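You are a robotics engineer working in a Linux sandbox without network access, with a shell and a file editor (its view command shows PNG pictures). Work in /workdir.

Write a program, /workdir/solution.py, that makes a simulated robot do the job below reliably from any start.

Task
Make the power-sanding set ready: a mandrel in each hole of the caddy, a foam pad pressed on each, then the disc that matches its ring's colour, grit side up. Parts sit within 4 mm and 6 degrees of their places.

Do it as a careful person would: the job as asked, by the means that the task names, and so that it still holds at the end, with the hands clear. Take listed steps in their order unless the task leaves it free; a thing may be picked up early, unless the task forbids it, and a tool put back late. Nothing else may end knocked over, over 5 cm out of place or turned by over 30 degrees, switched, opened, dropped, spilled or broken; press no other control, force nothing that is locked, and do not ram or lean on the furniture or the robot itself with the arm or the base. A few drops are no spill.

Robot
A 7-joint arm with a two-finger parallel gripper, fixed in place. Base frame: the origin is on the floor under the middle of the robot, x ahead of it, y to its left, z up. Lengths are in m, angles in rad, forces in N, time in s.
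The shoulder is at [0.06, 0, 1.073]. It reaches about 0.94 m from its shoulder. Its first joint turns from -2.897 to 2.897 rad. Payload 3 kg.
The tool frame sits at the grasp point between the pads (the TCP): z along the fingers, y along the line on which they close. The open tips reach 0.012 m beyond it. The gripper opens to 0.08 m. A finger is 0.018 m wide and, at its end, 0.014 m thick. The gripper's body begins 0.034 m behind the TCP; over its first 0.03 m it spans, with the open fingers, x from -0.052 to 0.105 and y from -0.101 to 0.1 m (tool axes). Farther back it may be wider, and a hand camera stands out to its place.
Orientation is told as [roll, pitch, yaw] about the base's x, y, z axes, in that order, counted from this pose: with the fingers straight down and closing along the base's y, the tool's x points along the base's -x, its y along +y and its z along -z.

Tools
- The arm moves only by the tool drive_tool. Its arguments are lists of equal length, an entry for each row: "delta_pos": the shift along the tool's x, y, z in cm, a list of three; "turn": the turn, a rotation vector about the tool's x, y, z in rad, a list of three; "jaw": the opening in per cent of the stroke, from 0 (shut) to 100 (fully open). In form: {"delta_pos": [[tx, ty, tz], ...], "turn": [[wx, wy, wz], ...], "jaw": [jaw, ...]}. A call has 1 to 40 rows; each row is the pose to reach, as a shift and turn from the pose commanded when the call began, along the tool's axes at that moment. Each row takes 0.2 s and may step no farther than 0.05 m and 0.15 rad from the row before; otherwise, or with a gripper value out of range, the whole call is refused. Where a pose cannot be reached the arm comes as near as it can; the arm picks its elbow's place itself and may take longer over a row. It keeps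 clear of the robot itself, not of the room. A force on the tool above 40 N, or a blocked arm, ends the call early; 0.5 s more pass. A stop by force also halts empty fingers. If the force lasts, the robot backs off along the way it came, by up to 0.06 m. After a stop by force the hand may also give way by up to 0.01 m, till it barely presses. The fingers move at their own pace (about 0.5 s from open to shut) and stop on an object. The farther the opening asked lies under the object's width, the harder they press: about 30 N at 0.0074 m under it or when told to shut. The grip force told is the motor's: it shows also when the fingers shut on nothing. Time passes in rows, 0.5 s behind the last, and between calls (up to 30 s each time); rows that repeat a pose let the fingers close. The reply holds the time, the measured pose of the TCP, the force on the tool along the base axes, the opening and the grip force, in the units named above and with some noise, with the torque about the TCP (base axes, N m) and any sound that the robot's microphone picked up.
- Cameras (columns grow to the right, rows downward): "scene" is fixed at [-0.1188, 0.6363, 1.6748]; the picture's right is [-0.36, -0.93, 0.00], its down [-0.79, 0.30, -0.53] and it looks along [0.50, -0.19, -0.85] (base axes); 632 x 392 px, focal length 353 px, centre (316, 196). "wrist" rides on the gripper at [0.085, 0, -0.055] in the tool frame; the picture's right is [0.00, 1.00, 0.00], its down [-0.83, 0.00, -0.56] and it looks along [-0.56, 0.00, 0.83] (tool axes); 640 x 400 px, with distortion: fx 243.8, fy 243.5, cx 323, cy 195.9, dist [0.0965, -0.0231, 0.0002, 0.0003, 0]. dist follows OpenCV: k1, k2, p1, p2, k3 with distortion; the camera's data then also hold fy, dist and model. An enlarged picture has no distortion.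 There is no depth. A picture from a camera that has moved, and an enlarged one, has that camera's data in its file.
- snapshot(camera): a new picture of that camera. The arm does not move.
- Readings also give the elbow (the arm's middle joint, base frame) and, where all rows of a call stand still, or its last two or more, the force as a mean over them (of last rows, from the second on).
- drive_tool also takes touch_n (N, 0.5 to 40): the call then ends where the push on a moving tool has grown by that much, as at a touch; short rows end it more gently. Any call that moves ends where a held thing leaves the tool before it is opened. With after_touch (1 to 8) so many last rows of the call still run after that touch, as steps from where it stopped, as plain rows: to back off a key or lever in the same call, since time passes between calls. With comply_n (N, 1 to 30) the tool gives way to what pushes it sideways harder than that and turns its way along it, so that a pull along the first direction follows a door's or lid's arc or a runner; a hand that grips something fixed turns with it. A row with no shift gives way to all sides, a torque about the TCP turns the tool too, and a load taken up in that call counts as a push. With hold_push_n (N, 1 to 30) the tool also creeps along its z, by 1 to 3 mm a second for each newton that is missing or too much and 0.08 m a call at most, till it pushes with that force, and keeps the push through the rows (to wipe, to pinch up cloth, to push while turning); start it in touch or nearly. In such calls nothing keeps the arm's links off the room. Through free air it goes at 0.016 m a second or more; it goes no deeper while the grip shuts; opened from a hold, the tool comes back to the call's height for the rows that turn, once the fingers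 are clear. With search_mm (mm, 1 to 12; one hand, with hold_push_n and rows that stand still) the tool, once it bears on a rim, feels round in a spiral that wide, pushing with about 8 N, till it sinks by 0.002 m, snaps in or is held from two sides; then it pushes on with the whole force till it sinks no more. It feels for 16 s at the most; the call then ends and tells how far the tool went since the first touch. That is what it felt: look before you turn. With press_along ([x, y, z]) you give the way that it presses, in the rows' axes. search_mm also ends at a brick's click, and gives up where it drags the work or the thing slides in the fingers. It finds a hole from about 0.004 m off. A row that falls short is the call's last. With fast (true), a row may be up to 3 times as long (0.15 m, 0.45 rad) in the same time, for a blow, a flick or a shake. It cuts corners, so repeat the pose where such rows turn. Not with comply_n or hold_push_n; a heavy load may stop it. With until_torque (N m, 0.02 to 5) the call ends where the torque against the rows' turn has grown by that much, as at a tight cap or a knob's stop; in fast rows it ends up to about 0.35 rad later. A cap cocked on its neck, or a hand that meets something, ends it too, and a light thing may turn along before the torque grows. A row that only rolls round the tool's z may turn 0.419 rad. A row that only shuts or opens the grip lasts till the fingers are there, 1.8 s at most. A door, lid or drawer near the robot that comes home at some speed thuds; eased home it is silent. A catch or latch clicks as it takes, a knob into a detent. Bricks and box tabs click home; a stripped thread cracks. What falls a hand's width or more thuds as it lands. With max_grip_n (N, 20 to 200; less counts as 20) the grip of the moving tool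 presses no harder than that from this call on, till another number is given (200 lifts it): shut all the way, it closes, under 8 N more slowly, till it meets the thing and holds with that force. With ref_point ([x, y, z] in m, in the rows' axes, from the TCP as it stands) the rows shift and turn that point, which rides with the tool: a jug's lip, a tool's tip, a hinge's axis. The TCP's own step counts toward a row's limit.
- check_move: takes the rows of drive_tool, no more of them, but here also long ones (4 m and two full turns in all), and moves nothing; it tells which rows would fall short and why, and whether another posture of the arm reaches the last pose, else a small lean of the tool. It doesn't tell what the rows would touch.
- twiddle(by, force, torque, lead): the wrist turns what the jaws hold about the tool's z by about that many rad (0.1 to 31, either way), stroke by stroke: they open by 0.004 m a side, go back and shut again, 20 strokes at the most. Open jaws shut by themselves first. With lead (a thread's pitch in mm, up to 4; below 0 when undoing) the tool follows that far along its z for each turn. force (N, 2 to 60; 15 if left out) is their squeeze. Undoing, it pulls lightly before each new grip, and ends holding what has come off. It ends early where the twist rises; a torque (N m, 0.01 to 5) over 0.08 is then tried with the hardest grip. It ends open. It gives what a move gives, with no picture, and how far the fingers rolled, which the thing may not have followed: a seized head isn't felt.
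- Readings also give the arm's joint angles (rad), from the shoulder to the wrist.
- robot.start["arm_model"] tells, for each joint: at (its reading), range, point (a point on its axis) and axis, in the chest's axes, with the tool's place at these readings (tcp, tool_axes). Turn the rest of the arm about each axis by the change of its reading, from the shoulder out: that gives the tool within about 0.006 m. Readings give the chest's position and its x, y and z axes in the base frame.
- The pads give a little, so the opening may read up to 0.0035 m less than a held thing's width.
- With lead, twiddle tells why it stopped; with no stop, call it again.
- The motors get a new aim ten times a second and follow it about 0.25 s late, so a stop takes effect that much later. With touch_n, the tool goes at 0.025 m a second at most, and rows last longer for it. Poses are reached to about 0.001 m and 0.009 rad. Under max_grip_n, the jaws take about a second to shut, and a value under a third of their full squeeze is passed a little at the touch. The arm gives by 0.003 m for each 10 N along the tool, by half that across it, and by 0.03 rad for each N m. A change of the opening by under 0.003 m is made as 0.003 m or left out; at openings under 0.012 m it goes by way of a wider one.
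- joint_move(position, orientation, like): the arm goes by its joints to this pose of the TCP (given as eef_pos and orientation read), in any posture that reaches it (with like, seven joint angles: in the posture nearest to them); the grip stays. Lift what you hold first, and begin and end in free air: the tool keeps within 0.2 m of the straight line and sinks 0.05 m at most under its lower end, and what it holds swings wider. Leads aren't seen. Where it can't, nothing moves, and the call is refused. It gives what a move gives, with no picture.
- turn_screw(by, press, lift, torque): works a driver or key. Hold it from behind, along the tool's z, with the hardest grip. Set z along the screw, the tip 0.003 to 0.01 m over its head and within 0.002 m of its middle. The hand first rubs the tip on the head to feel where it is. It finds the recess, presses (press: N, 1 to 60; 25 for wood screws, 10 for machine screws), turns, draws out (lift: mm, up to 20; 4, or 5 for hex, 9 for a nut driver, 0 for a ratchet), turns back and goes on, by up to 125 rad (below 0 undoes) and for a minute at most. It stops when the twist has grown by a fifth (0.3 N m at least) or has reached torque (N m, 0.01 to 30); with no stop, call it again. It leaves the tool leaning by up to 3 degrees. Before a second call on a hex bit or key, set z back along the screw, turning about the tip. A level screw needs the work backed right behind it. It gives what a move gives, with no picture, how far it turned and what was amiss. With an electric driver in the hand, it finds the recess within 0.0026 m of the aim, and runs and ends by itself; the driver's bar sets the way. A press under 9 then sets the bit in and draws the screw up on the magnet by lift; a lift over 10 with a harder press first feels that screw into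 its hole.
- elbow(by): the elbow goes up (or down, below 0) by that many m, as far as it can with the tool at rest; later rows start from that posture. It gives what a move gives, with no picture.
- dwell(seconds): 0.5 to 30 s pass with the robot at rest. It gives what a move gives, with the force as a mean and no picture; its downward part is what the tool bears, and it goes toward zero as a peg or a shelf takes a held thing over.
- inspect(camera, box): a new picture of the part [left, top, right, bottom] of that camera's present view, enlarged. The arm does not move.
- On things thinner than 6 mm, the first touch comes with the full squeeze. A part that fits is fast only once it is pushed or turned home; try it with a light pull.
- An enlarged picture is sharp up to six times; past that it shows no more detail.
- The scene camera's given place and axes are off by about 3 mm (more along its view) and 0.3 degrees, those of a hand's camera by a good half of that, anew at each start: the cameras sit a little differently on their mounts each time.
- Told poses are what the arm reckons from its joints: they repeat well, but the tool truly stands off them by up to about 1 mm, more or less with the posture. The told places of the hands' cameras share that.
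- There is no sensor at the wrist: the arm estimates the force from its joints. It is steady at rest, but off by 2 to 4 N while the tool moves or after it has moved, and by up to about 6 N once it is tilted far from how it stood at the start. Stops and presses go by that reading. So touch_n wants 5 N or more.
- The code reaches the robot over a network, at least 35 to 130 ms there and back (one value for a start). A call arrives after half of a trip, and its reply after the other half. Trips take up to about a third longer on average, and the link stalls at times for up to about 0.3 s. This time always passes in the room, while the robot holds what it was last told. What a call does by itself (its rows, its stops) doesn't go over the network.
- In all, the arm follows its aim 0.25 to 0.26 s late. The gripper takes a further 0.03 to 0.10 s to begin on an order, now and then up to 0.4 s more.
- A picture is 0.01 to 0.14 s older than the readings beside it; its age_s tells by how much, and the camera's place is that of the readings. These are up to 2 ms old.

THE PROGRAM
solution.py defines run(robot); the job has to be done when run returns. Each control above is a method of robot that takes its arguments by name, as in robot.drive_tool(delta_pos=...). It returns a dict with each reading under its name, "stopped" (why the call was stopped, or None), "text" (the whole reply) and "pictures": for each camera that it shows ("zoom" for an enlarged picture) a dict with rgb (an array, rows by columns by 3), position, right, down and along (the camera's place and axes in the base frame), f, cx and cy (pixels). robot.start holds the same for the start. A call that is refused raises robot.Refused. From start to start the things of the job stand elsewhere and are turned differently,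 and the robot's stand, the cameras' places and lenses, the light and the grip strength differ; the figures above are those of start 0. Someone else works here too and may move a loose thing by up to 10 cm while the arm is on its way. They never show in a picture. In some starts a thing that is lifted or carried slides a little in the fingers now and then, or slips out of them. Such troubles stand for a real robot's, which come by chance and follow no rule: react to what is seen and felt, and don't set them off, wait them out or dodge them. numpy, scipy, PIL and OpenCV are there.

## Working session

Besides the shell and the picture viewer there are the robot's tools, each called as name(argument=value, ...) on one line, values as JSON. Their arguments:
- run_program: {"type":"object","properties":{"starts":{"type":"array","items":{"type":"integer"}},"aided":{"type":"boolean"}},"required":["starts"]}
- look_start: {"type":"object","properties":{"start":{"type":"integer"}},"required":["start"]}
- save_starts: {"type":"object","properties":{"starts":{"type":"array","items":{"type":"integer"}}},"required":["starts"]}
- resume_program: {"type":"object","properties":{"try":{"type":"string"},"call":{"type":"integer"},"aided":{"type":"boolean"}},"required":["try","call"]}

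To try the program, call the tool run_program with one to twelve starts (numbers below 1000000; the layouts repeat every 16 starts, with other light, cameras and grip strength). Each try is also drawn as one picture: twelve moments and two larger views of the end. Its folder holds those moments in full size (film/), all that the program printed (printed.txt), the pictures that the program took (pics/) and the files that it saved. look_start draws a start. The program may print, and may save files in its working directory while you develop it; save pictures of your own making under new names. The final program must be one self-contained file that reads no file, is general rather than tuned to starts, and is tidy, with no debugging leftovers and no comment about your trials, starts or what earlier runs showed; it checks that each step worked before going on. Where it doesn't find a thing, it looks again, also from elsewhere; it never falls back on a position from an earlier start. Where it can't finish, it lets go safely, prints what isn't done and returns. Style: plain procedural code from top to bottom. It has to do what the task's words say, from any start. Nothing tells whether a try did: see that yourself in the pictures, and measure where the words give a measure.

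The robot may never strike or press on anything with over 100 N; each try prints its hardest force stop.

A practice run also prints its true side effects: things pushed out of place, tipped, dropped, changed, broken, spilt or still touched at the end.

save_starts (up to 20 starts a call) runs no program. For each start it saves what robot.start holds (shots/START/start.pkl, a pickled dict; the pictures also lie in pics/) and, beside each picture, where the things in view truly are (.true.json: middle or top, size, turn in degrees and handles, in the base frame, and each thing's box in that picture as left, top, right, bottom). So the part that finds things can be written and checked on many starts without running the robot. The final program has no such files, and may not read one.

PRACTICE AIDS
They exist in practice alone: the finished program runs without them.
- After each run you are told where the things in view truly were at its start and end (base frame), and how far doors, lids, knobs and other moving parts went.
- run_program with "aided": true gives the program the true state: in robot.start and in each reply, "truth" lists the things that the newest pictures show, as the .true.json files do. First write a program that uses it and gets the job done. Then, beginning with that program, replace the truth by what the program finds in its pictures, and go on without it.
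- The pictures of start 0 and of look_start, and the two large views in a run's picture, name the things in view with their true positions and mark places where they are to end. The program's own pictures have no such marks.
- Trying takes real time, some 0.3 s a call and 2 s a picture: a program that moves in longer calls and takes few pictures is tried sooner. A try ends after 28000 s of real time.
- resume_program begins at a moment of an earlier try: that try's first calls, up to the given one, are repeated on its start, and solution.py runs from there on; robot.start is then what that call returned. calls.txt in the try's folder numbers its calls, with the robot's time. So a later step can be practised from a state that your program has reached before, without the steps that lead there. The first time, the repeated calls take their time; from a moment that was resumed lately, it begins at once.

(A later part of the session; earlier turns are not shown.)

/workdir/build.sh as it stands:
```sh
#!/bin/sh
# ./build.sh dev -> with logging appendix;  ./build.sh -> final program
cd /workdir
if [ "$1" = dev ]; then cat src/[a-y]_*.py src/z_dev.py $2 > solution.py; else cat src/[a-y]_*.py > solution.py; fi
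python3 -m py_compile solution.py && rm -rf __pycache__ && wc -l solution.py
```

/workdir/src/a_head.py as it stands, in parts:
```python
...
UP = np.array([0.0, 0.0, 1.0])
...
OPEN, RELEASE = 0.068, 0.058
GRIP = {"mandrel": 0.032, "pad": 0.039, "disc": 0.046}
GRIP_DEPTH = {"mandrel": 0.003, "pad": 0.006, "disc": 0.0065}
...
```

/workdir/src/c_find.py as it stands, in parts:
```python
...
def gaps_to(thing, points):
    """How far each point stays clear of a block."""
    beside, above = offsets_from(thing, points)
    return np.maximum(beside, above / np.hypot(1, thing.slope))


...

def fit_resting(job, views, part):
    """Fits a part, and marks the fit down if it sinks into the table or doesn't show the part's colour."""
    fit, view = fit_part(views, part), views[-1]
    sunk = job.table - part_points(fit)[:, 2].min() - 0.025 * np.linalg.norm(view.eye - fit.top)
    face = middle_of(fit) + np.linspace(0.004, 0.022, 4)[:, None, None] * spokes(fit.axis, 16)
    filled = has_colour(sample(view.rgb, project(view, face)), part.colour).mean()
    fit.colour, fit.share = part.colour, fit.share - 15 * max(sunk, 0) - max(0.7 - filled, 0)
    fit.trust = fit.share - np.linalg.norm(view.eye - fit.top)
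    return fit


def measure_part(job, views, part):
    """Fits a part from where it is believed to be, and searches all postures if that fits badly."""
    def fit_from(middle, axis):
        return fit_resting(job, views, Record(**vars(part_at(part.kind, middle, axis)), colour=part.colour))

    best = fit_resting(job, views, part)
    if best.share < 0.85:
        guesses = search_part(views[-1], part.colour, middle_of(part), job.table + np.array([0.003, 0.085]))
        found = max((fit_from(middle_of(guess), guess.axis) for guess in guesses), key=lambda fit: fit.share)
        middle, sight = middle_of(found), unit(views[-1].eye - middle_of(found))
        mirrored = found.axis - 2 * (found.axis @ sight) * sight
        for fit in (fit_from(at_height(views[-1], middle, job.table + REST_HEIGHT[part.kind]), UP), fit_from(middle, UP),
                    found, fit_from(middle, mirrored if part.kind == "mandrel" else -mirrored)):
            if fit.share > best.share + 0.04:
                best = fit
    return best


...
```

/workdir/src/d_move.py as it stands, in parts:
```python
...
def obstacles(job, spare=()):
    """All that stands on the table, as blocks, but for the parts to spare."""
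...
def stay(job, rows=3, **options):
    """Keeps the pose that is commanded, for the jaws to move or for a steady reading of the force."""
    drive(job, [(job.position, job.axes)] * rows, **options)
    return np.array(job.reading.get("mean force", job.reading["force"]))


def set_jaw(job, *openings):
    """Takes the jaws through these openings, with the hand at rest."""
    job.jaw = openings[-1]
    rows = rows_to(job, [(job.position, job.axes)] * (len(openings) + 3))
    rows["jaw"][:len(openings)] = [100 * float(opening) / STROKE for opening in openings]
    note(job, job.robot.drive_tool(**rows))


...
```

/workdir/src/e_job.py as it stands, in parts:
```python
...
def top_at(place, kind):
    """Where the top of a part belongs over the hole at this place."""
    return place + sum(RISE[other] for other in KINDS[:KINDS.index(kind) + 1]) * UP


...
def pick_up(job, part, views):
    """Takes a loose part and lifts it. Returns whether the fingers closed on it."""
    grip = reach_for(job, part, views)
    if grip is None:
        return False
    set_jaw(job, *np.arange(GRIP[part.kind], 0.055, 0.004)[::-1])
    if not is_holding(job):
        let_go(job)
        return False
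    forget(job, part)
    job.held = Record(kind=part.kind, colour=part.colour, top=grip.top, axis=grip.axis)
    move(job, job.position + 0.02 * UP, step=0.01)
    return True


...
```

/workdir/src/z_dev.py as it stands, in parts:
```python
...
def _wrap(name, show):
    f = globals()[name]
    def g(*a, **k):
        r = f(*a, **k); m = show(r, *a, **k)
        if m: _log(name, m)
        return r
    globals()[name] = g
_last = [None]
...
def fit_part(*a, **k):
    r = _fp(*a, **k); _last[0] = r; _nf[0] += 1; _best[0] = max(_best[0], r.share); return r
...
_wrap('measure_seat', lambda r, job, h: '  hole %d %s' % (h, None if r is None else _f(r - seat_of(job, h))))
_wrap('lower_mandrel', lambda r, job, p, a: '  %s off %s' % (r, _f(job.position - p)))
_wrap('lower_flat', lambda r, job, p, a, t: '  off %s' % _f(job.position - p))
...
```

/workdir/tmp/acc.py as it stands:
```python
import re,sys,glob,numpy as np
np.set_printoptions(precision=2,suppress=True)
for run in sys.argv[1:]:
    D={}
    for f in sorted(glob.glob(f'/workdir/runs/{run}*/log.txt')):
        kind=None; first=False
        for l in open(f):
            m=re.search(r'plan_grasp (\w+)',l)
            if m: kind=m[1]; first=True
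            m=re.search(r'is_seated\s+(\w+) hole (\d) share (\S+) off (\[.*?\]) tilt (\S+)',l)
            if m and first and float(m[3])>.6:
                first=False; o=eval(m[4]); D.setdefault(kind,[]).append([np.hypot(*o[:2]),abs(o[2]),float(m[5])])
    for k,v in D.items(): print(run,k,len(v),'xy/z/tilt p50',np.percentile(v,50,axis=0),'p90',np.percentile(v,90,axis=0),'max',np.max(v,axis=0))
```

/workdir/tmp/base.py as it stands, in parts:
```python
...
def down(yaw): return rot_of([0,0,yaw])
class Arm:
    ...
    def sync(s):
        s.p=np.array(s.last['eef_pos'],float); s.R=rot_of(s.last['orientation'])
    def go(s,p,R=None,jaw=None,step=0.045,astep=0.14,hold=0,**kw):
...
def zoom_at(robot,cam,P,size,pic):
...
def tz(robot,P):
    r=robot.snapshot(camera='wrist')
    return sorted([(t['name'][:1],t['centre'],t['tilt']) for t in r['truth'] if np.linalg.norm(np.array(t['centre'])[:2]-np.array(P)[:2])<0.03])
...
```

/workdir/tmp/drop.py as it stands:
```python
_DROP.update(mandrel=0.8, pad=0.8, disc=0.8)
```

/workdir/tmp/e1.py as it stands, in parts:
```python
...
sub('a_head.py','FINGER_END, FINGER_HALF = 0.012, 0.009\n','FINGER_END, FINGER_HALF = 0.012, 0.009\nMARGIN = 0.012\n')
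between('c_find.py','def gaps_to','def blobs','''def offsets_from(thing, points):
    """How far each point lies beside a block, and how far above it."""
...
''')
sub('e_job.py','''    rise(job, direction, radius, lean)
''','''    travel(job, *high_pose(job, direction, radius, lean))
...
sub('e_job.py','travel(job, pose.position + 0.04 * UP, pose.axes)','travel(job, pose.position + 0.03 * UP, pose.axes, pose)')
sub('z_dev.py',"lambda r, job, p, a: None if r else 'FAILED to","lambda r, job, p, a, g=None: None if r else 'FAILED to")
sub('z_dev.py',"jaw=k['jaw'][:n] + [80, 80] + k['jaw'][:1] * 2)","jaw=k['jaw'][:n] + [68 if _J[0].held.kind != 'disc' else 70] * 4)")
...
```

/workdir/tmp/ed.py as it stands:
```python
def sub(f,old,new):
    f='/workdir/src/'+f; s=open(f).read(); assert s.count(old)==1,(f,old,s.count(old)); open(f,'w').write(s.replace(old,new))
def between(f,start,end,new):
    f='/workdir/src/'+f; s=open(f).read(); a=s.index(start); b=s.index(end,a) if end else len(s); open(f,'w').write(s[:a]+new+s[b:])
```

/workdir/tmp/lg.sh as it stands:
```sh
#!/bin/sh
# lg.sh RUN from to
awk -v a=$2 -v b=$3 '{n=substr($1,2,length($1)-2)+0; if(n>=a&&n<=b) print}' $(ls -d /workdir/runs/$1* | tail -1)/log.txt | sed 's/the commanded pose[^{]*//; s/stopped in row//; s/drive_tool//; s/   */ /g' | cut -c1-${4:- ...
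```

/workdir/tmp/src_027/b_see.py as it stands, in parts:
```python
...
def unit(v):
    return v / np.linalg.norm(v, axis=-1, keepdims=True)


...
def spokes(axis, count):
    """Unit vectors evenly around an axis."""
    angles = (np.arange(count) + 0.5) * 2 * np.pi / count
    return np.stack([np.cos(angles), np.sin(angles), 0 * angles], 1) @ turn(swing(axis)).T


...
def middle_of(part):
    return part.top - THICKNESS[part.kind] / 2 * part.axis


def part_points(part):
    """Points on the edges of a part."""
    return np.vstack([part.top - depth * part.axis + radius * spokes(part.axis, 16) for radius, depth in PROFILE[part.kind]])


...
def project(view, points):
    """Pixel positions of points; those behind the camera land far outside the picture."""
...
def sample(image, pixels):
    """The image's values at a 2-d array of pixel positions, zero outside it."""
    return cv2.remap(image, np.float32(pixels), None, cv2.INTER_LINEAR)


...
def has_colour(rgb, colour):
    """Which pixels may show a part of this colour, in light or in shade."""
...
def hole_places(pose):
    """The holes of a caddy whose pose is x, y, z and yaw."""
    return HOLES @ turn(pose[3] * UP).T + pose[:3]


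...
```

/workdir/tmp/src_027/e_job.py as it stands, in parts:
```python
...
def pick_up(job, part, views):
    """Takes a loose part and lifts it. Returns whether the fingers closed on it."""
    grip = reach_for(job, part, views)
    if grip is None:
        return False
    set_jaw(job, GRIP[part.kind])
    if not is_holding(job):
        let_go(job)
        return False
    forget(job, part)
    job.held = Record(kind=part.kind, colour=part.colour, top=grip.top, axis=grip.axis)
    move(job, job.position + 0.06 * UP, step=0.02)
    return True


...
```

```bash
cd /workdir && grep -n "^GRIP" tmp/src_old/*.py runs/024_start3/solution.py 2>/dev/null | head; sh tmp/lg.sh 030_start120 352 366 150; cat tmp/base.py > solution.py && cat >> solution.py <<'EOF'
P=[.713,.0777]
def jaws(robot,seq,**k):
    r=robot.drive_tool(delta_pos=[[0,0,0]]*len(seq),turn=[[0,0,0]]*len(seq),jaw=[s/0.8 for s in seq],**k)
    return '%.1f/%.1f%s'%(r['gripper_width']*1e3,r['gripper_force'],' STOP'+r['stopped'][14:17] if r['stopped'] else ''),r
def run(robot):
    a=Arm(robot); home=a.p.copy(); R=a.R.copy()
    for seq in ([51,47,43,39,39,39,39],[52,48,44,41,39,39,39],[52,48,45,42,42,42],[50,45,41,41,41,41],[39]*4,[36]*4,[51,47,43,39,36,36,36,36],[44]*4):
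        s,r=jaws(robot,seq); s2,r=jaws(robot,seq[-1:]*2); s3,r=jaws(robot,seq[-1:]*2); zoom_at(robot,'wrist',[*P,.76],.12,robot.snapshot(camera='wrist')['pictures']['wrist'])
        a.last=r; a.sync(); r=a.go(a.p+[0,0,.01],jaw=seq[-1]/.8,step=.005,hold=1)
        print(seq,s,s2,s3,'lift %.1f/%.1f'%(r['gripper_width']*1e3,r['gripper_force']),bool(r['stopped']),tz(robot,P))
        a.go(home,R,step=.005,hold=1); jaws(robot,[44,48,52,56,60,68,68])
EOF
```

```text
tmp/src_old/a_head.py:51:GRIP = {"mandrel": 0.024, "pad": 0.034, "disc": 0.044}
runs/024_start3/solution.py:55:GRIP = {"mandrel": 0.024, "pad": 0.034, "disc": 0.044}
[353] remeasure True orange 1 views share 0.94 at [712.6, 76.5, 760.8] tilt 0.8 ERR [-0.4, -0.5, -0.2] truetilt 0
[353] plan_grasp pad orange at [712.6, 76.5, 760.8] tilt 0.8 -> lean -10 yaw 53 gap 2.5 stretch 0.598 cost 0.98
[356] remeasure True orange 2 views share 0.96 at [712.7, 76.7, 760.9] tilt 0.4 ERR [-0.3, -0.3, -0.1] truetilt 0
[358] remeasure True orange 3 views share 0.87 at [712.7, 76.7, 761.3] tilt 0.9 ERR [-0.4, -0.3, 0.3] truetilt 0
[361] reach_for True share 0.94 q [0.4, 0.9, -0.4, 1.6, 0.2, 0.8, -1.0]
[362] STOP 7: the held thing left the tool; {} [0.7131, 0.0777, 0.7653] 0.0394
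```

resume_program(try="030_start120", call=361, aided=true)

```text
start 120: the program ran to its end; ended at 507 s after 72 calls; force stops 0; side effects: none; picture: runs/031_start120/film.png
truly, at the start (base frame, m): mandrel caddy middle [0.546, 0.291, 0.758], turned -126.0 degrees; sanding mandrel middle [0.272, 0.401, 0.772], turned 2.0 degrees; foam pad middle [0.553, 0.075, 0.755], turned 133.0 degrees; abrasive disc middle [0.82, 0.185, 0.76], turned -45.0 degrees; sanding mandrel middle [0.124, 0.474, 0.763], turned -140.0 degrees; foam pad middle [0.63, 0.018, 0.755], turned -92.0 degrees; abrasive disc middle [0.709, 0.189, 0.76], turned -45.0 degrees; sanding mandrel middle [0.225, 0.551, 0.763], turned 73.0 degrees; foam pad middle [0.732, -0.088, 0.753], turned -48.0 degrees; abrasive disc middle [0.878, 0.126, 0.76], turned -45.0 degrees; sanding mandrel middle [0.367, 0.348, 0.757], turned -150.0 degrees; foam pad middle [0.655, 0.136, 0.755], turned -45.0 degrees; abrasive disc middle [0.824, 0.073, 0.76], turned -45.0 degrees; sanding mandrel middle [0.347, 0.664, 0.763], turned 136.0 degrees; foam pad middle [0.713, 0.077, 0.755], turned -45.0 degrees; abrasive disc middle [0.766, 0.131, 0.76], turned -45.0 degrees
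truly, at the end (base frame, m): mandrel caddy middle [0.546, 0.291, 0.758], turned -126.0 degrees; foam pad middle [0.563, 0.379, 0.805], turned 171.0 degrees; abrasive disc middle [0.82, 0.185, 0.76], turned -45.0 degrees; sanding mandrel middle [0.543, 0.195, 0.776], turned -170.0 degrees; foam pad middle [0.63, 0.018, 0.755], turned -92.0 degrees; abrasive disc middle [0.709, 0.189, 0.76], turned -45.0 degrees; sanding mandrel middle [0.589, 0.259, 0.776], turned 28.0 degrees; foam pad middle [0.732, -0.088, 0.753], turned -48.0 degrees; abrasive disc middle [0.878, 0.126, 0.76], turned -45.0 degrees; sanding mandrel middle [0.468, 0.249, 0.776], turned 178.0 degrees; abrasive disc middle [0.824, 0.073, 0.76], turned -45.0 degrees; sanding mandrel middle [0.515, 0.314, 0.776], turned 91.0 degrees; foam pad middle [0.714, 0.078, 0.755], turned -39.0 degrees; abrasive disc middle [0.766, 0.131, 0.76], turned -45.0 degrees; sanding mandrel middle [0.562, 0.378, 0.776], turned -93.0 degrees; foam pad middle [0.771, -0.024, 0.755], turned 70.0 degrees
[51, 47, 43, 39, 39, 39, 39] 39.4/0.1 STOP 6: 39.7/5.2 39.7/5.0 lift 39.7/4.9 False [('f', [0.713, 0.079, 0.765], 0)]
[52, 48, 44, 41, 39, 39, 39] 39.8/5.4 39.8/5.0 39.8/5.4 lift 39.8/5.0 False [('f', [0.714, 0.079, 0.765], 0)]
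[52, 48, 45, 42, 42, 42] 41.8/0.0 STOP 6: 42.6/3.0 42.6/3.5 lift 42.6/3.0 False [('f', [0.714, 0.078, 0.765], 0)]
[50, 45, 41, 41, 41, 41] 36.5/2.7 STOP 4: 40.8/8.3 41.9/3.4 lift 41.9/2.7 False [('f', [0.713, 0.078, 0.765], 0)]
[39, 39, 39, 39] 40.0/4.9 40.0/5.0 40.0/5.3 lift 40.0/4.8 False [('f', [0.714, 0.078, 0.766], 1)]
[36, 36, 36, 36] 37.9/7.5 37.9/7.2 37.9/7.5 lift 37.9/6.9 False [('f', [0.714, 0.078, 0.765], 1)]
[51, 47, 43, 39, 36, 36, 36, 36] 37.0/8.4 37.0/8.5 37.0/8.3 lift 37.0/8.6 False [('f', [0.714, 0.078, 0.765], 0)]
[44, 44, 44, 44] 44.6/1.8 44.6/1.7 44.6/1.4 lift 44.6/2.3 False [('f', [0.714, 0.078, 0.764], 0)]
```

```bash
cd /workdir && cat tmp/base.py > solution.py && cat >> solution.py <<'EOF'
def jaws(robot,seq,**k):
    return robot.drive_tool(delta_pos=[[0,0,0]]*len(seq),turn=[[0,0,0]]*len(seq),jaw=[s/0.8 for s in seq],**k)
def run(robot):
    a=Arm(robot); P=a.p.copy(); R0_=a.R.copy()
    yaw=np.arctan2(-R0_[0,1],R0_[1,1]); Rd=down(yaw)
    def where(r):
        return min([t for t in r['truth'] if t['name']=='foam pad'],key=lambda t:np.linalg.norm(np.array(t['centre'])[:2]-P[:2]))
    for lean in (0,-18):
      L=np.radians(lean); R=Rd@Rot.from_rotvec([0,-L,0]).as_matrix()
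      for clear in (3.2,1.5):
        for seq in ([39]*4,[41]*4,[52,48,44,41,39,39,39],[43]*4):
            out=''
            for rep in range(6):
                t=where(robot.snapshot(camera='wrist')); c=np.array(t['centre'])
                c[:2]+=0.15*(P[:2]-c[:2])*0
                tip=np.array([c[0],c[1],.749+clear/1e3+.009*abs(np.sin(L))]); p=tip-.012*R[:,2]
                a.go(p+[0,0,.004],R,jaw=85,hold=1); a.go(p,R,hold=1)
                r=jaws(robot,seq); st=bool(r['stopped']); w=r['gripper_width']
                r=jaws(robot,seq[-1:]*3); st|=bool(r['stopped'])
                if r['stopped']: r=jaws(robot,seq[-1:]*3)
                a.last=r; a.sync()
                r=a.go(a.p+[0,0,.01],jaw=seq[-1]/.8,step=.005,hold=1); t2=where(robot.snapshot(camera='wrist'))
                rise=t2['centre'][2]-.755
                a.go(p+[0,0,.0005],R,step=.005,hold=1); r2=jaws(robot,[44,48,52,56,60,68,68]); a.last=r2; a.sync(); a.jaw=85
                t3=where(robot.snapshot(camera='wrist')); off=(np.array(t3['centre'])-a.p)@Rd[:,1]
                out+=' %s%.0f:r%.0f,t%d,o%.0f'%('S' if st else '',w*1e3,rise*1e3,t2['tilt'],off*1e3)
            print(lean,clear,seq[0],len(seq),out)
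EOF
```

```text
(no output)
```

resume_program(try="030_start207", call=245, aided=true)

```text
start 207: the program ran to its end; ended at 1215 s after 960 calls; force stops 0; side effects: none; picture: runs/032_start207/film.png
truly, at the start (base frame, m): mandrel caddy middle [0.625, -0.059, 0.758], turned -177.0 degrees; sanding mandrel middle [0.541, 0.36, 0.763], turned -111.0 degrees; foam pad middle [0.471, -0.251, 0.753], turned -47.0 degrees; abrasive disc middle [0.76, -0.358, 0.76], turned -90.0 degrees; sanding mandrel middle [0.48, 0.197, 0.763], turned 95.0 degrees; foam pad middle [0.532, -0.358, 0.755], turned -90.0 degrees; abrasive disc middle [0.684, -0.276, 0.76], turned -90.0 degrees; sanding mandrel middle [0.66, 0.227, 0.772], turned -93.0 degrees; foam pad middle [0.465, -0.483, 0.752], turned 111.0 degrees; abrasive disc middle [0.76, -0.44, 0.76], turned -90.0 degrees; sanding mandrel middle [0.611, 0.097, 0.772], turned 102.0 degrees; foam pad middle [0.608, -0.276, 0.755], turned -90.0 degrees; abrasive disc middle [0.684, -0.44, 0.76], turned -90.0 degrees; sanding mandrel middle [0.719, 0.341, 0.763], turned -173.0 degrees; foam pad middle [0.608, -0.358, 0.755], turned -90.0 degrees; abrasive disc middle [0.684, -0.358, 0.76], turned -90.0 degrees
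truly, at the end (base frame, m): mandrel caddy middle [0.625, -0.059, 0.758], turned -177.0 degrees; sanding mandrel middle [0.543, -0.025, 0.776], turned -157.0 degrees; foam pad middle [0.47, -0.251, 0.752], turned -46.0 degrees; abrasive disc middle [0.76, -0.358, 0.76], turned -90.0 degrees; foam pad middle [0.532, -0.358, 0.755], turned -90.0 degrees; abrasive disc middle [0.684, -0.276, 0.76], turned -90.0 degrees; foam pad middle [0.464, -0.483, 0.751], turned 112.0 degrees; abrasive disc middle [0.76, -0.44, 0.76], turned -90.0 degrees; foam pad middle [0.58, -0.26, 0.774], turned -136.0 degrees; abrasive disc middle [0.684, -0.44, 0.76], turned -90.0 degrees; sanding mandrel middle [0.548, -0.116, 0.776], turned 149.0 degrees; foam pad middle [0.608, -0.358, 0.755], turned -90.0 degrees; abrasive disc middle [0.684, -0.358, 0.76], turned -90.0 degrees; foam pad middle [0.571, -0.434, 0.755], turned -134.0 degrees; abrasive disc middle [0.76, -0.276, 0.76], turned -90.0 degrees; pads and discs board middle [0.64, -0.358, 0.749], turned -90.0 degrees
0 3.2 39 4  S39:r10,t0,o-0 S38:r9,t0,o-0 S38:r10,t0,o0 S38:r10,t0,o1 S40:r11,t0,o-0 S36:r10,t0,o0
0 3.2 41 4  S40:r10,t0,o0 S40:r10,t0,o0 S41:r10,t0,o0 S40:r10,t0,o0 S36:r0,t0,o1 S41:r10,t0,o1
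0 3.2 52 7  40:r9,t0,o1 S39:r10,t0,o0 S35:r10,t0,o1 40:r10,t0,o-0 S38:r10,t0,o0 40:r10,t0,o1
0 3.2 43 4  S38:r10,t0,o0 S41:r0,t0,o23 43:r19,t90,o2 43:r19,t90,o-0 43:r19,t90,o-0 43:r19,t90,o1
0 1.5 39 4  39:r19,t90,o-0 39:r19,t90,o-0 39:r19,t90,o-0 39:r19,t90,o-0 39:r19,t90,o1 39:r19,t90,o-1
0 1.5 41 4  41:r19,t90,o0 41:r19,t90,o-0 41:r19,t90,o0 41:r19,t90,o1 41:r19,t90,o-0 41:r19,t90,o-0
0 1.5 52 7  41:r19,t90,o0 41:r19,t90,o-0 38:r19,t90,o0 38:r19,t90,o-1 38:r19,t90,o0 38:r19,t90,o0
0 1.5 43 4  43:r19,t90,o-1 43:r19,t90,o-0 43:r19,t90,o0 43:r19,t90,o0 43:r19,t90,o-0 43:r19,t90,o-0
-18 3.2 39 4  39:r19,t90,o0 39:r19,t90,o-0 39:r19,t90,o-0 39:r19,t90,o-0 39:r19,t90,o-0 39:r19,t90,o0
-18 3.2 41 4  41:r19,t90,o0 41:r19,t90,o-0 41:r19,t90,o0 41:r19,t90,o-0 41:r19,t90,o0 41:r19,t90,o-0
-18 3.2 52 7  41:r19,t90,o-0 38:r19,t90,o-0 38:r19,t90,o1 38:r19,t90,o0 38:r19,t90,o0 38:r19,t90,o-0
-18 3.2 43 4  43:r19,t90,o-1 43:r19,t90,o0 43:r19,t90,o-0 43:r19,t90,o-1 43:r19,t90,o0 43:r19,t90,o0
-18 1.5 39 4  39:r19,t90,o-0 39:r19,t90,o-1 39:r19,t90,o-0 39:r19,t90,o-0 39:r19,t90,o0 39:r19,t90,o0
-18 1.5 41 4  41:r19,t90,o-1 41:r19,t90,o0 41:r19,t90,o-0 41:r19,t90,o0 41:r19,t90,o0 41:r19,t90,o0
-18 1.5 52 7  38:r19,t90,o-0 38:r19,t90,o-0 38:r19,t90,o-0 38:r19,t90,o0 38:r19,t90,o-0 38:r19,t90,o-1
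-18 1.5 43 4  43:r19,t90,o0 43:r19,t90,o-0 43:r19,t90,o-0 43:r19,t90,o-0 43:r19,t90,o1 43:r19,t90,o-0
```

```bash
cd /workdir && cat tmp/base.py > solution.py && cat >> solution.py <<'EOF'
def jaws(robot,seq,**k):
    return robot.drive_tool(delta_pos=[[0,0,0]]*len(seq),turn=[[0,0,0]]*len(seq),jaw=[s/0.8 for s in seq],**k)
def run(robot):
    a=Arm(robot); P=a.p.copy(); R0_=a.R.copy()
    yaw=np.arctan2(-R0_[0,1],R0_[1,1]); Rd=down(yaw)
    def where(r):
        return min([t for t in r['truth'] if t['name']=='foam pad'],key=lambda t:np.linalg.norm(np.array(t['centre'])[:2]-P[:2]))
    t=where(robot.snapshot(camera='wrist'))
    for clear in (1.5,3.2):
      for lean in (0,-18):
        L=np.radians(lean); R=Rd@Rot.from_rotvec([0,-L,0]).as_matrix()
        for seq in ([39]*4,[52,48,44,41,39,39,39],[37]*4,[50,45,41,37,37,37],[35]*4):
            out=''
            for rep in range(7):
                c=np.array(t['centre'])
                if t['tilt']>5: print('tilted'); return
                tip=np.array([c[0],c[1],.749+clear/1e3+.009*abs(np.sin(L))]); p=tip-.012*R[:,2]
                if rep==0 or lost: a.go(p+[0,0,.02],R,jaw=85,hold=1)
                a.go(p,R,jaw=85,hold=1)
                r=jaws(robot,seq); st='S'*bool(r['stopped'])
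                for _ in range(3):
                    r=jaws(robot,seq[-1:]*3)
                    if not r['stopped']: break
                    st+='s'
                a.last=r; a.sync(); w=r['gripper_width']
                r=a.go(a.p+[0,0,.01],jaw=seq[-1]/.8,step=.005,hold=1); t2=where(robot.snapshot(camera='wrist'))
                rise=t2['centre'][2]-.755; lost=rise<.004
                if not lost: a.go(p+[0,0,.0005],R,step=.005,hold=1)
                r2=jaws(robot,[44,48,52,56,60,68,68]); a.last=r2; a.sync(); a.jaw=85
                t=where(robot.snapshot(camera='wrist')); off=(np.array(t['centre'])-a.p)@Rd[:,1]
                out+=' %s%.0f%s%s%s'%(st,w*1e3,'LOST' if lost else '' if abs(rise-.01)<.0015 else 'r%.0f'%(rise*1e3),'t%d'%t2['tilt'] if t2['tilt']>1 else '','o%.0f'%(off*1e3) if abs(off)>.0015 else '')
            print(clear,lean,seq[-1],len(seq),out)
EOF
```

```text
(no output)
```

resume_program(try="030_start207", call=245, aided=true)

```text
start 207: the program ran to its end; ended at 1585 s after 1144 calls; force stops 0; side effects: none; picture: runs/033_start207/film.png
truly, at the start (base frame, m): mandrel caddy middle [0.625, -0.059, 0.758], turned -177.0 degrees; sanding mandrel middle [0.541, 0.36, 0.763], turned -111.0 degrees; foam pad middle [0.471, -0.251, 0.753], turned -47.0 degrees; abrasive disc middle [0.76, -0.358, 0.76], turned -90.0 degrees; sanding mandrel middle [0.48, 0.197, 0.763], turned 95.0 degrees; foam pad middle [0.532, -0.358, 0.755], turned -90.0 degrees; abrasive disc middle [0.684, -0.276, 0.76], turned -90.0 degrees; sanding mandrel middle [0.66, 0.227, 0.772], turned -93.0 degrees; foam pad middle [0.465, -0.483, 0.752], turned 111.0 degrees; abrasive disc middle [0.76, -0.44, 0.76], turned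 -90.0 degrees; sanding mandrel middle [0.611, 0.097, 0.772], turned 102.0 degrees; foam pad middle [0.608, -0.276, 0.755], turned -90.0 degrees; abrasive disc middle [0.684, -0.44, 0.76], turned -90.0 degrees; sanding mandrel middle [0.719, 0.341, 0.763], turned -173.0 degrees; foam pad middle [0.608, -0.358, 0.755], turned -90.0 degrees; abrasive disc middle [0.684, -0.358, 0.76], turned -90.0 degrees
truly, at the end (base frame, m): mandrel caddy middle [0.625, -0.059, 0.758], turned -177.0 degrees; sanding mandrel middle [0.543, -0.025, 0.776], turned -157.0 degrees; foam pad middle [0.475, -0.255, 0.752], turned -52.0 degrees; abrasive disc middle [0.768, -0.367, 0.76], turned -91.0 degrees; sanding mandrel middle [0.623, -0.022, 0.776], turned 66.0 degrees; foam pad middle [0.54, -0.364, 0.755], turned -91.0 degrees; abrasive disc middle [0.694, -0.285, 0.76], turned -91.0 degrees; sanding mandrel middle [0.628, -0.113, 0.776], turned -122.0 degrees; foam pad middle [0.467, -0.486, 0.751], turned 105.0 degrees; abrasive disc middle [0.767, -0.449, 0.76], turned -91.0 degrees; foam pad middle [0.608, -0.306, 0.755], turned -90.0 degrees; abrasive disc middle [0.691, -0.448, 0.76], turned -91.0 degrees; sanding mandrel middle [0.548, -0.116, 0.776], turned 149.0 degrees; foam pad middle [0.616, -0.369, 0.755], turned -91.0 degrees; abrasive disc middle [0.7, -0.375, 0.76], turned -91.0 degrees; foam pad middle [0.578, -0.441, 0.755], turned -135.0 degrees
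1.5 0 39 4  S40 S40 S41r12t5o-9 S40r13t5o-9 40r12t3o-9 S40 S40o-9
1.5 0 39 7  S40 S40 40 40 Ss40 40 S41LOST
1.5 0 37 4  38 38o-8 39r12t2o-9 S39r13t5o-8 39r13t3 S38 S38
1.5 0 37 6  S38 38o-2 39 38 S38 38 S38
1.5 0 35 4  36 36 37 37 37 36 37
1.5 -18 39 4  S40 S40 S40 S40 S40 S41 S38
1.5 -18 39 7  40 S41LOSTo2 S41 S40 40 S38 S38
1.5 -18 37 4  38 38 38 S39 38 S38 s38
1.5 -18 37 6  38 S38 S38 S38 38 S38 S39
1.5 -18 35 4  37 36 37 37 37 36 36
3.2 0 39 4  S38 S40 S41LOST S40 S41 S40 S40
3.2 0 39 7  40 S40 40 40 S40 Ss40 S40
3.2 0 37 4  S38 S38 S39 S38 S38 38 S38
3.2 0 37 6  S39 39 38 S38 S38 S39 38
3.2 0 35 4  37 37 37 36 36 37 37
3.2 -18 39 4  S38 S38 S39r6 S40 S38 S40LOST S40
3.2 -18 39 7  S39 40 S40 S40 40 40 S40
3.2 -18 37 4  38 S38 39 S38 38 38 S39
3.2 -18 37 6  S38 38 38 Ss38 38 S39 S38
3.2 -18 35 4  36 37 37 37 37 37 37
```

```bash
cd /workdir
cd tmp && python3 acc.py 023 024 026 | cut -c1-140; grep -h "measure_held" ../runs/02[34]_*/log.txt | awk '{for(i=1;i<=NF;i++) if($i=="w" && $(i+1)>33 && $(i+1)<39 && $(i+3)<13) print}' | grep -c MULTI;  grep -h "measure_held" ../runs/02[34]_*/log.txt | awk '{for(i=1;i<=NF;i++) if($i=="w" && $(i+1)>33 && $(i+1)<39 && $(i+3)<13) print int($(i+1)), $(i+3)}' | sort | uniq -c | tr '\n' ';'; cat > e2.py <<'EOF'
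from ed import *
sub('a_head.py','"pad": 0.039','"pad": 0.035')
sub('e_job.py','''    set_jaw(job, *np.arange(GRIP[part.kind], 0.055, 0.004)[::-1])
''','''    set_jaw(job, GRIP[part.kind])
    stay(job)
''')
EOF
python3 e2.py; cd ..; sh tmp/lg.sh 030_start13 296 305 170; sh tmp/lg.sh 030_start120 40 44 170;  cd tmp; python3 pc.py 030_start13 4 400 0.8 298 299 303 304
```

```text
024 mandrel 48 xy/z/tilt p50 [0.51 0.25 0.3 ] p90 [0.84 0.5  0.4 ] max [1.06 0.9  1.3 ]
024 pad 48 xy/z/tilt p50 [0.72 0.2  0.2 ] p90 [1.21 0.4  0.36] max [2.02 0.6  0.7 ]
024 disc 48 xy/z/tilt p50 [1.03 0.3  0.8 ] p90 [1.44 0.53 1.1 ] max [2.91 1.   3.6 ]
026 mandrel 47 xy/z/tilt p50 [0.4 0.2 0.3] p90 [0.72 0.5  0.7 ] max [0.81 0.8  1.3 ]
026 pad 43 xy/z/tilt p50 [0.82 0.1  0.2 ] p90 [1.64 0.3  0.3 ] max [1.94 0.7  0.6 ]
026 disc 41 xy/z/tilt p50 [1.14 0.3  0.8 ] p90 [1.89 0.5  1.1 ] max [2.42 0.6  1.3 ]
24
     33 35 10;     39 35 11;     12 35 12;     34 36 10;      1 36 11;     14 36 9;      5 37 8;      6 37 9;[301] remeasure True orange 1 views share 0.70 at [456.1, 291.3, 821.7] tilt 56.2 
[301] plan_grasp pad orange at [456.1, 291.3, 821.7] tilt 56.2 -> lean 18 yaw 92 gap 17.0 stretch 0.420 cost 0.22
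[304] remeasure False orange 2 views share 0.24 at [456.1, 291.3, 821.7] tilt 56.2 
[304] reach_for False share 0.24 q [0.4, 0.2, 0.5, 2.3, -0.9, 1.0, -0.7]
[43] remeasure False black 1 views share 0.19 at [316.0, 395.7, 826.7] tilt 101.1 
[293, 293, 301, 304]
```

View /workdir/tmp/a.png

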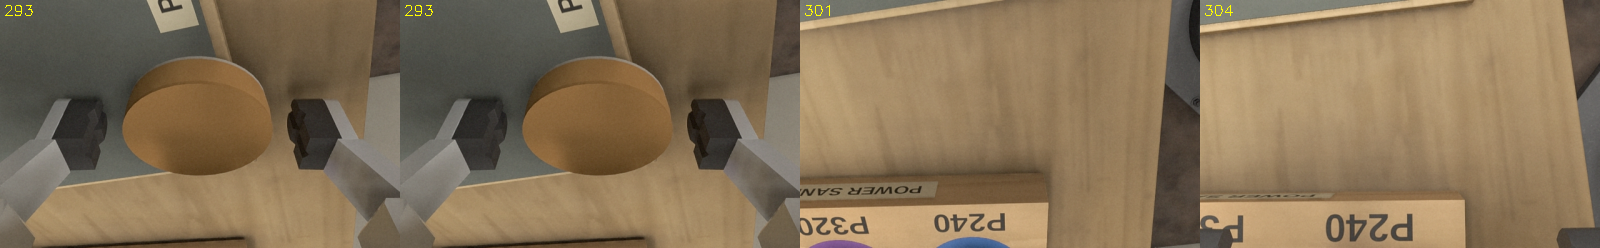

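```bash
cd /workdir/tmp && cat > e3.py <<'EOF'
from ed import *
between('c_find.py','def fit_resting','def measure_part','''def fit_resting(job, views, part):
    """Fits a part, and marks the fit down if it sinks into the table, floats, or doesn't show the part's colour."""
    fit, view = fit_part(views, part), views[-1]
    points, doubt = part_points(fit), 0.025 * np.linalg.norm(view.eye - fit.top)
    itself = [other for other in job.loose if other.kind == part.kind and np.linalg.norm(other.top - part.top) < 0.03]
    afloat = min(gaps_to(thing, points).min() for thing in obstacles(job, itself)) - 0.012
    sunk = job.table - points[:, 2].min()
    face = middle_of(fit) + np.linspace(0.004, 0.022, 4)[:, None, None] * spokes(fit.axis, 16)
    filled = has_colour(sample(view.rgb, project(view, face)), part.colour).mean()
    fit.colour, fit.share = part.colour, fit.share - 15 * max(sunk - doubt, afloat - doubt, 0) - max(0.7 - filled, 0)
    fit.trust = fit.share - np.linalg.norm(view.eye - fit.top)
    return fit


''')
sub('z_dev.py',"_wrap('lower_mandrel',","""_aim = [None]
_wrap('measure_seat', lambda r, job, h: _aim.__setitem__(0, r))
def _bias(r, job, h, p):
    if _aim[0] is None or _last[0].share < .6: return None
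    y = unit(job.axes[:, 1] * [1, 1, 0]); x = np.cross(UP, y); d = _last[0].top - _aim[0]; e = _aim[0] - top_at(hole_places(job.caddy)[h], p.kind); _aim[0] = None
    return 'BIAS %s %.2f %.2f %.2f aim %.2f %.2f %.2f lean %.0f' % (p.kind, 1e3 * d @ x, 1e3 * d @ y, 1e3 * d[2], 1e3 * e @ x, 1e3 * e @ y, 1e3 * e[2], np.degrees(np.arcsin(job.axes[2, 0])))
_wrap('is_seated', _bias)
_wrap('lower_mandrel',""")
EOF
python3 e3.py; cat t12.py; grep -h RESULT ../runs/024*/log.txt | cut -d' ' -f3-
```

```text
from lib import *
from multiprocessing import Pool
cv2.setNumThreads(1)
TR={'mandrel': 'sanding mandrel', 'pad': 'foam pad', 'disc': 'abrasive disc'}
def one(d):
    E=list(dumps(os.path.basename(d))); E=[e for e in E if e['dir']==d+'/']
    k=[i for i,e in enumerate(E) if e['who']=='fit_one'][0]
    job=E[k]['job']; T=[]
    for e in E[:k]:
        for t in e['truth']:
            if not any(np.linalg.norm(np.array(t['centre'])-u['centre'])<.005 for u in T): T.append(t)
    job.loose=[]; t0=time.process_time(); out=[]
    for e in E[k-5:k]: v=view_of(e); take_stock(job,v,v.eye,.4)
    errs=[]
    for name in TR.values():
        n=sum(t['name']==name for t in T)
        for p in sorted([p for p in job.loose if TR[p.kind]==name and min(np.linalg.norm((p.top-t['centre'])[:2]) for t in T if t['name']==name)>.06],key=lambda p:-p.share)[:6-n]: p.extra=1
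    cen=lambda p:p.top-p.axis*(.0235 if p.kind=='mandrel' else THICKNESS[p.kind]/2)
    for p in job.loose:
        t=min([t for t in T if t['name']==TR[p.kind]],key=lambda t:np.linalg.norm(cen(p)-t['centre'])); e=np.linalg.norm(cen(p)-t['centre']); tl=np.degrees(angle_between(p.axis,UP))
        if hasattr(p,'extra') and p.share>.75 and tl<20: continue
        if e>0.02: out.append('F %s %s t%.0f s%.2f e%.0f'%(p.source,np.int32(middle_of(p)*1e3),tl,p.share,e*1e3))
        else: errs.append((e*1e3,abs(tl-t['tilt'])))
    for t in T:
        L=[p for p in job.loose if TR[p.kind]==t['name']]
        if t['name'] in TR.values() and min([np.linalg.norm(cen(p)-t['centre']) for p in L]+[1])>0.02: out.append('MISSED %s %s %s'%(t['name'],t['centre'],t['tilt']))
    return '%s n=%d t=%.0f max %s med %s %s'%(d[-12:],len(T),time.process_time()-t0,np.max(errs,0).round(),np.median(errs,0).round(),'; '.join(out))
D=[d for p in sys.argv[1:] for d in sorted(glob.glob('/workdir/runs/%s*'%p)) if not d.endswith('024_start5')]
for r in Pool(os.cpu_count()).map(one,D): print(r)
111 ?11 121 111 122 0?? worst 2.0 mm 0 deg
111 111 111 011 021 ??? worst 1.5 mm 0 deg
??1 111 101 111 121 11? worst 1.9 mm 0 deg
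111 111 ?11 111 121 001 worst 1.7 mm 0 deg
011 112 1?2 001 ?12 11? worst 2.3 mm 0 deg
?33 133 233 0?2 122 11? worst 2.8 mm 0 deg
122 122 011 ?12 111 0?? worst 2.0 mm 0 deg
?01 122 114 0?1 111 01? worst 3.6 mm 0 deg
```

```bash
cd /workdir/tmp && sed -i 's/p.source/p.colour/' t12.py && time python3 t12.py 030 026 024 | cut -c1-260
```

```text
030_start120 n=16 t=11 max [20. 17.] med [6. 3.] F black [513 685 766] t58 s0.89 e178
/030_start13 n=18 t=6 max [19. 37.] med [6. 2.] 
030_start207 n=16 t=8 max [13. 13.] med [6. 3.] 
s/030_start8 n=17 t=8 max [9. 5.] med [5. 2.] F orange [738 -92 733] t1 s0.92 e21; MISSED foam pad [0.732, -0.088, 0.753] 18
026_start102 n=16 t=6 max [14.  5.] med [3. 2.] F black [162 864 770] t30 s0.95 e21; F black [169 879 747] t62 s0.92 e50; MISSED sanding mandrel [0.16, 0.854, 0.763] 0
026_start109 n=16 t=6 max [10.  5.] med [5. 2.] 
026_start110 n=17 t=7 max [13. 33.] med [6. 3.] 
026_start111 n=16 t=7 max [11. 13.] med [7. 3.] F white [876 571 777] t45 s0.83 e870
026_start113 n=16 t=7 max [11. 22.] med [5. 3.] F black [124 343 759] t110 s0.69 e111
026_start120 n=16 t=10 max [12. 17.] med [7. 2.] F black [514 686 764] t46 s0.90 e182; F black [ 887 -296  761] t131 s0.70 e843
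s/026_start4 n=16 t=6 max [12. 17.] med [6. 3.] 
s/026_start5 n=16 t=7 max [14.  5.] med [6. 2.] F black [133 340 759] t111 s0.74 e149; F black [ 756 -256  784] t131 s0.63 e894
/024_start10 n=16 t=8 max [13. 14.] med [4. 2.] F black [234 720 771] t34 s0.81 e25; MISSED sanding mandrel [0.229, 0.713, 0.772] 0
/024_start11 n=16 t=8 max [ 6. 15.] med [4. 1.] F black [202 698 776] t34 s0.97 e21; F black [302 173 771] t112 s0.65 e373; F orange [489  43 771] t14 s0.80 e21; MISSED foam pad [0.488, 0.037, 0.752] 14; MISSED sanding mandrel [0.199, 0.692, 0.772] 0
/024_start12 n=16 t=6 max [11.  5.] med [4. 2.] 
s/024_start3 n=18 t=7 max [10. 12.] med [5. 2.] F black [272 825 776] t75 s0.86 e31; MISSED sanding mandrel [0.266, 0.814, 0.772] 0
s/024_start4 n=16 t=6 max [13. 17.] med [6. 3.] 
s/024_start6 n=16 t=5 max [12.  5.] med [4. 2.] F black [305 769 772] t33 s0.96 e159; F black [167 880 747] t62 s0.89 e50
s/024_start7 n=16 t=10 max [12. 20.] med [2. 2.] F black [321 783 775] t2 s0.85 e195; F black [152 435 765] t97 s0.60 e37; F black [331 799 749] t58 s0.90 e226; F black [111 370 794] t106 s0.65 e77; F black [307 163 764] t109 s0.63 e278; F black [217 379 804] 
real	1m12.795s
user	2m20.768s
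sys	0m0.330s
```

```bash
cd /workdir && echo "_DROP.update(mandrel=0.4, pad=0.4, disc=0.4)" > tmp/drop.py && ./build.sh dev tmp/drop.py && sed -i 's/grep -v "changed by as much\\|it sank and bears"/grep -v "changed by as much\\|it sank and bears\\|travel FAILED\\|seat FAILED holding False\\|measure_held   False" | sed "s\/the commanded pose[^{]*\/\/; s\/drive_tool stopped in\/\/; s\/   *\/ \/g"/' tmp/sum.sh && cat tmp/sum.sh
```

```text
1603 solution.py
#!/bin/sh
# sum.sh RUN : one line of results and the notable events of each try
for d in $(ls -d /workdir/runs/$1* | sort -t t -k3 -n); do
 echo "== $(basename $d) $(grep -h 'RESULT\|end:\|^\[[0-9]*] stacks' $d/log.txt | cut -d' ' -f2- | tr '\n' ' ') multi $(grep -c MULTI $d/log.txt) search $(grep -c search_mm $d/log.txt) replans $(grep -c 'grasp_holds' $d/log.txt)"
 grep -h "FAILED\|False\|JOINT\|heard\|set_aside\|None$\|NOW\|Error\|check_move\|STOP" $d/log.txt | grep -v "changed by as much\|it sank and bears\|travel FAILED\|seat FAILED holding False\|measure_held   False" | sed "s/the commanded pose[^{]*//; s/drive_tool stopped in//; s/   */ /g" | cut -c1-${2:-150} | head -${3:-12}
done
```

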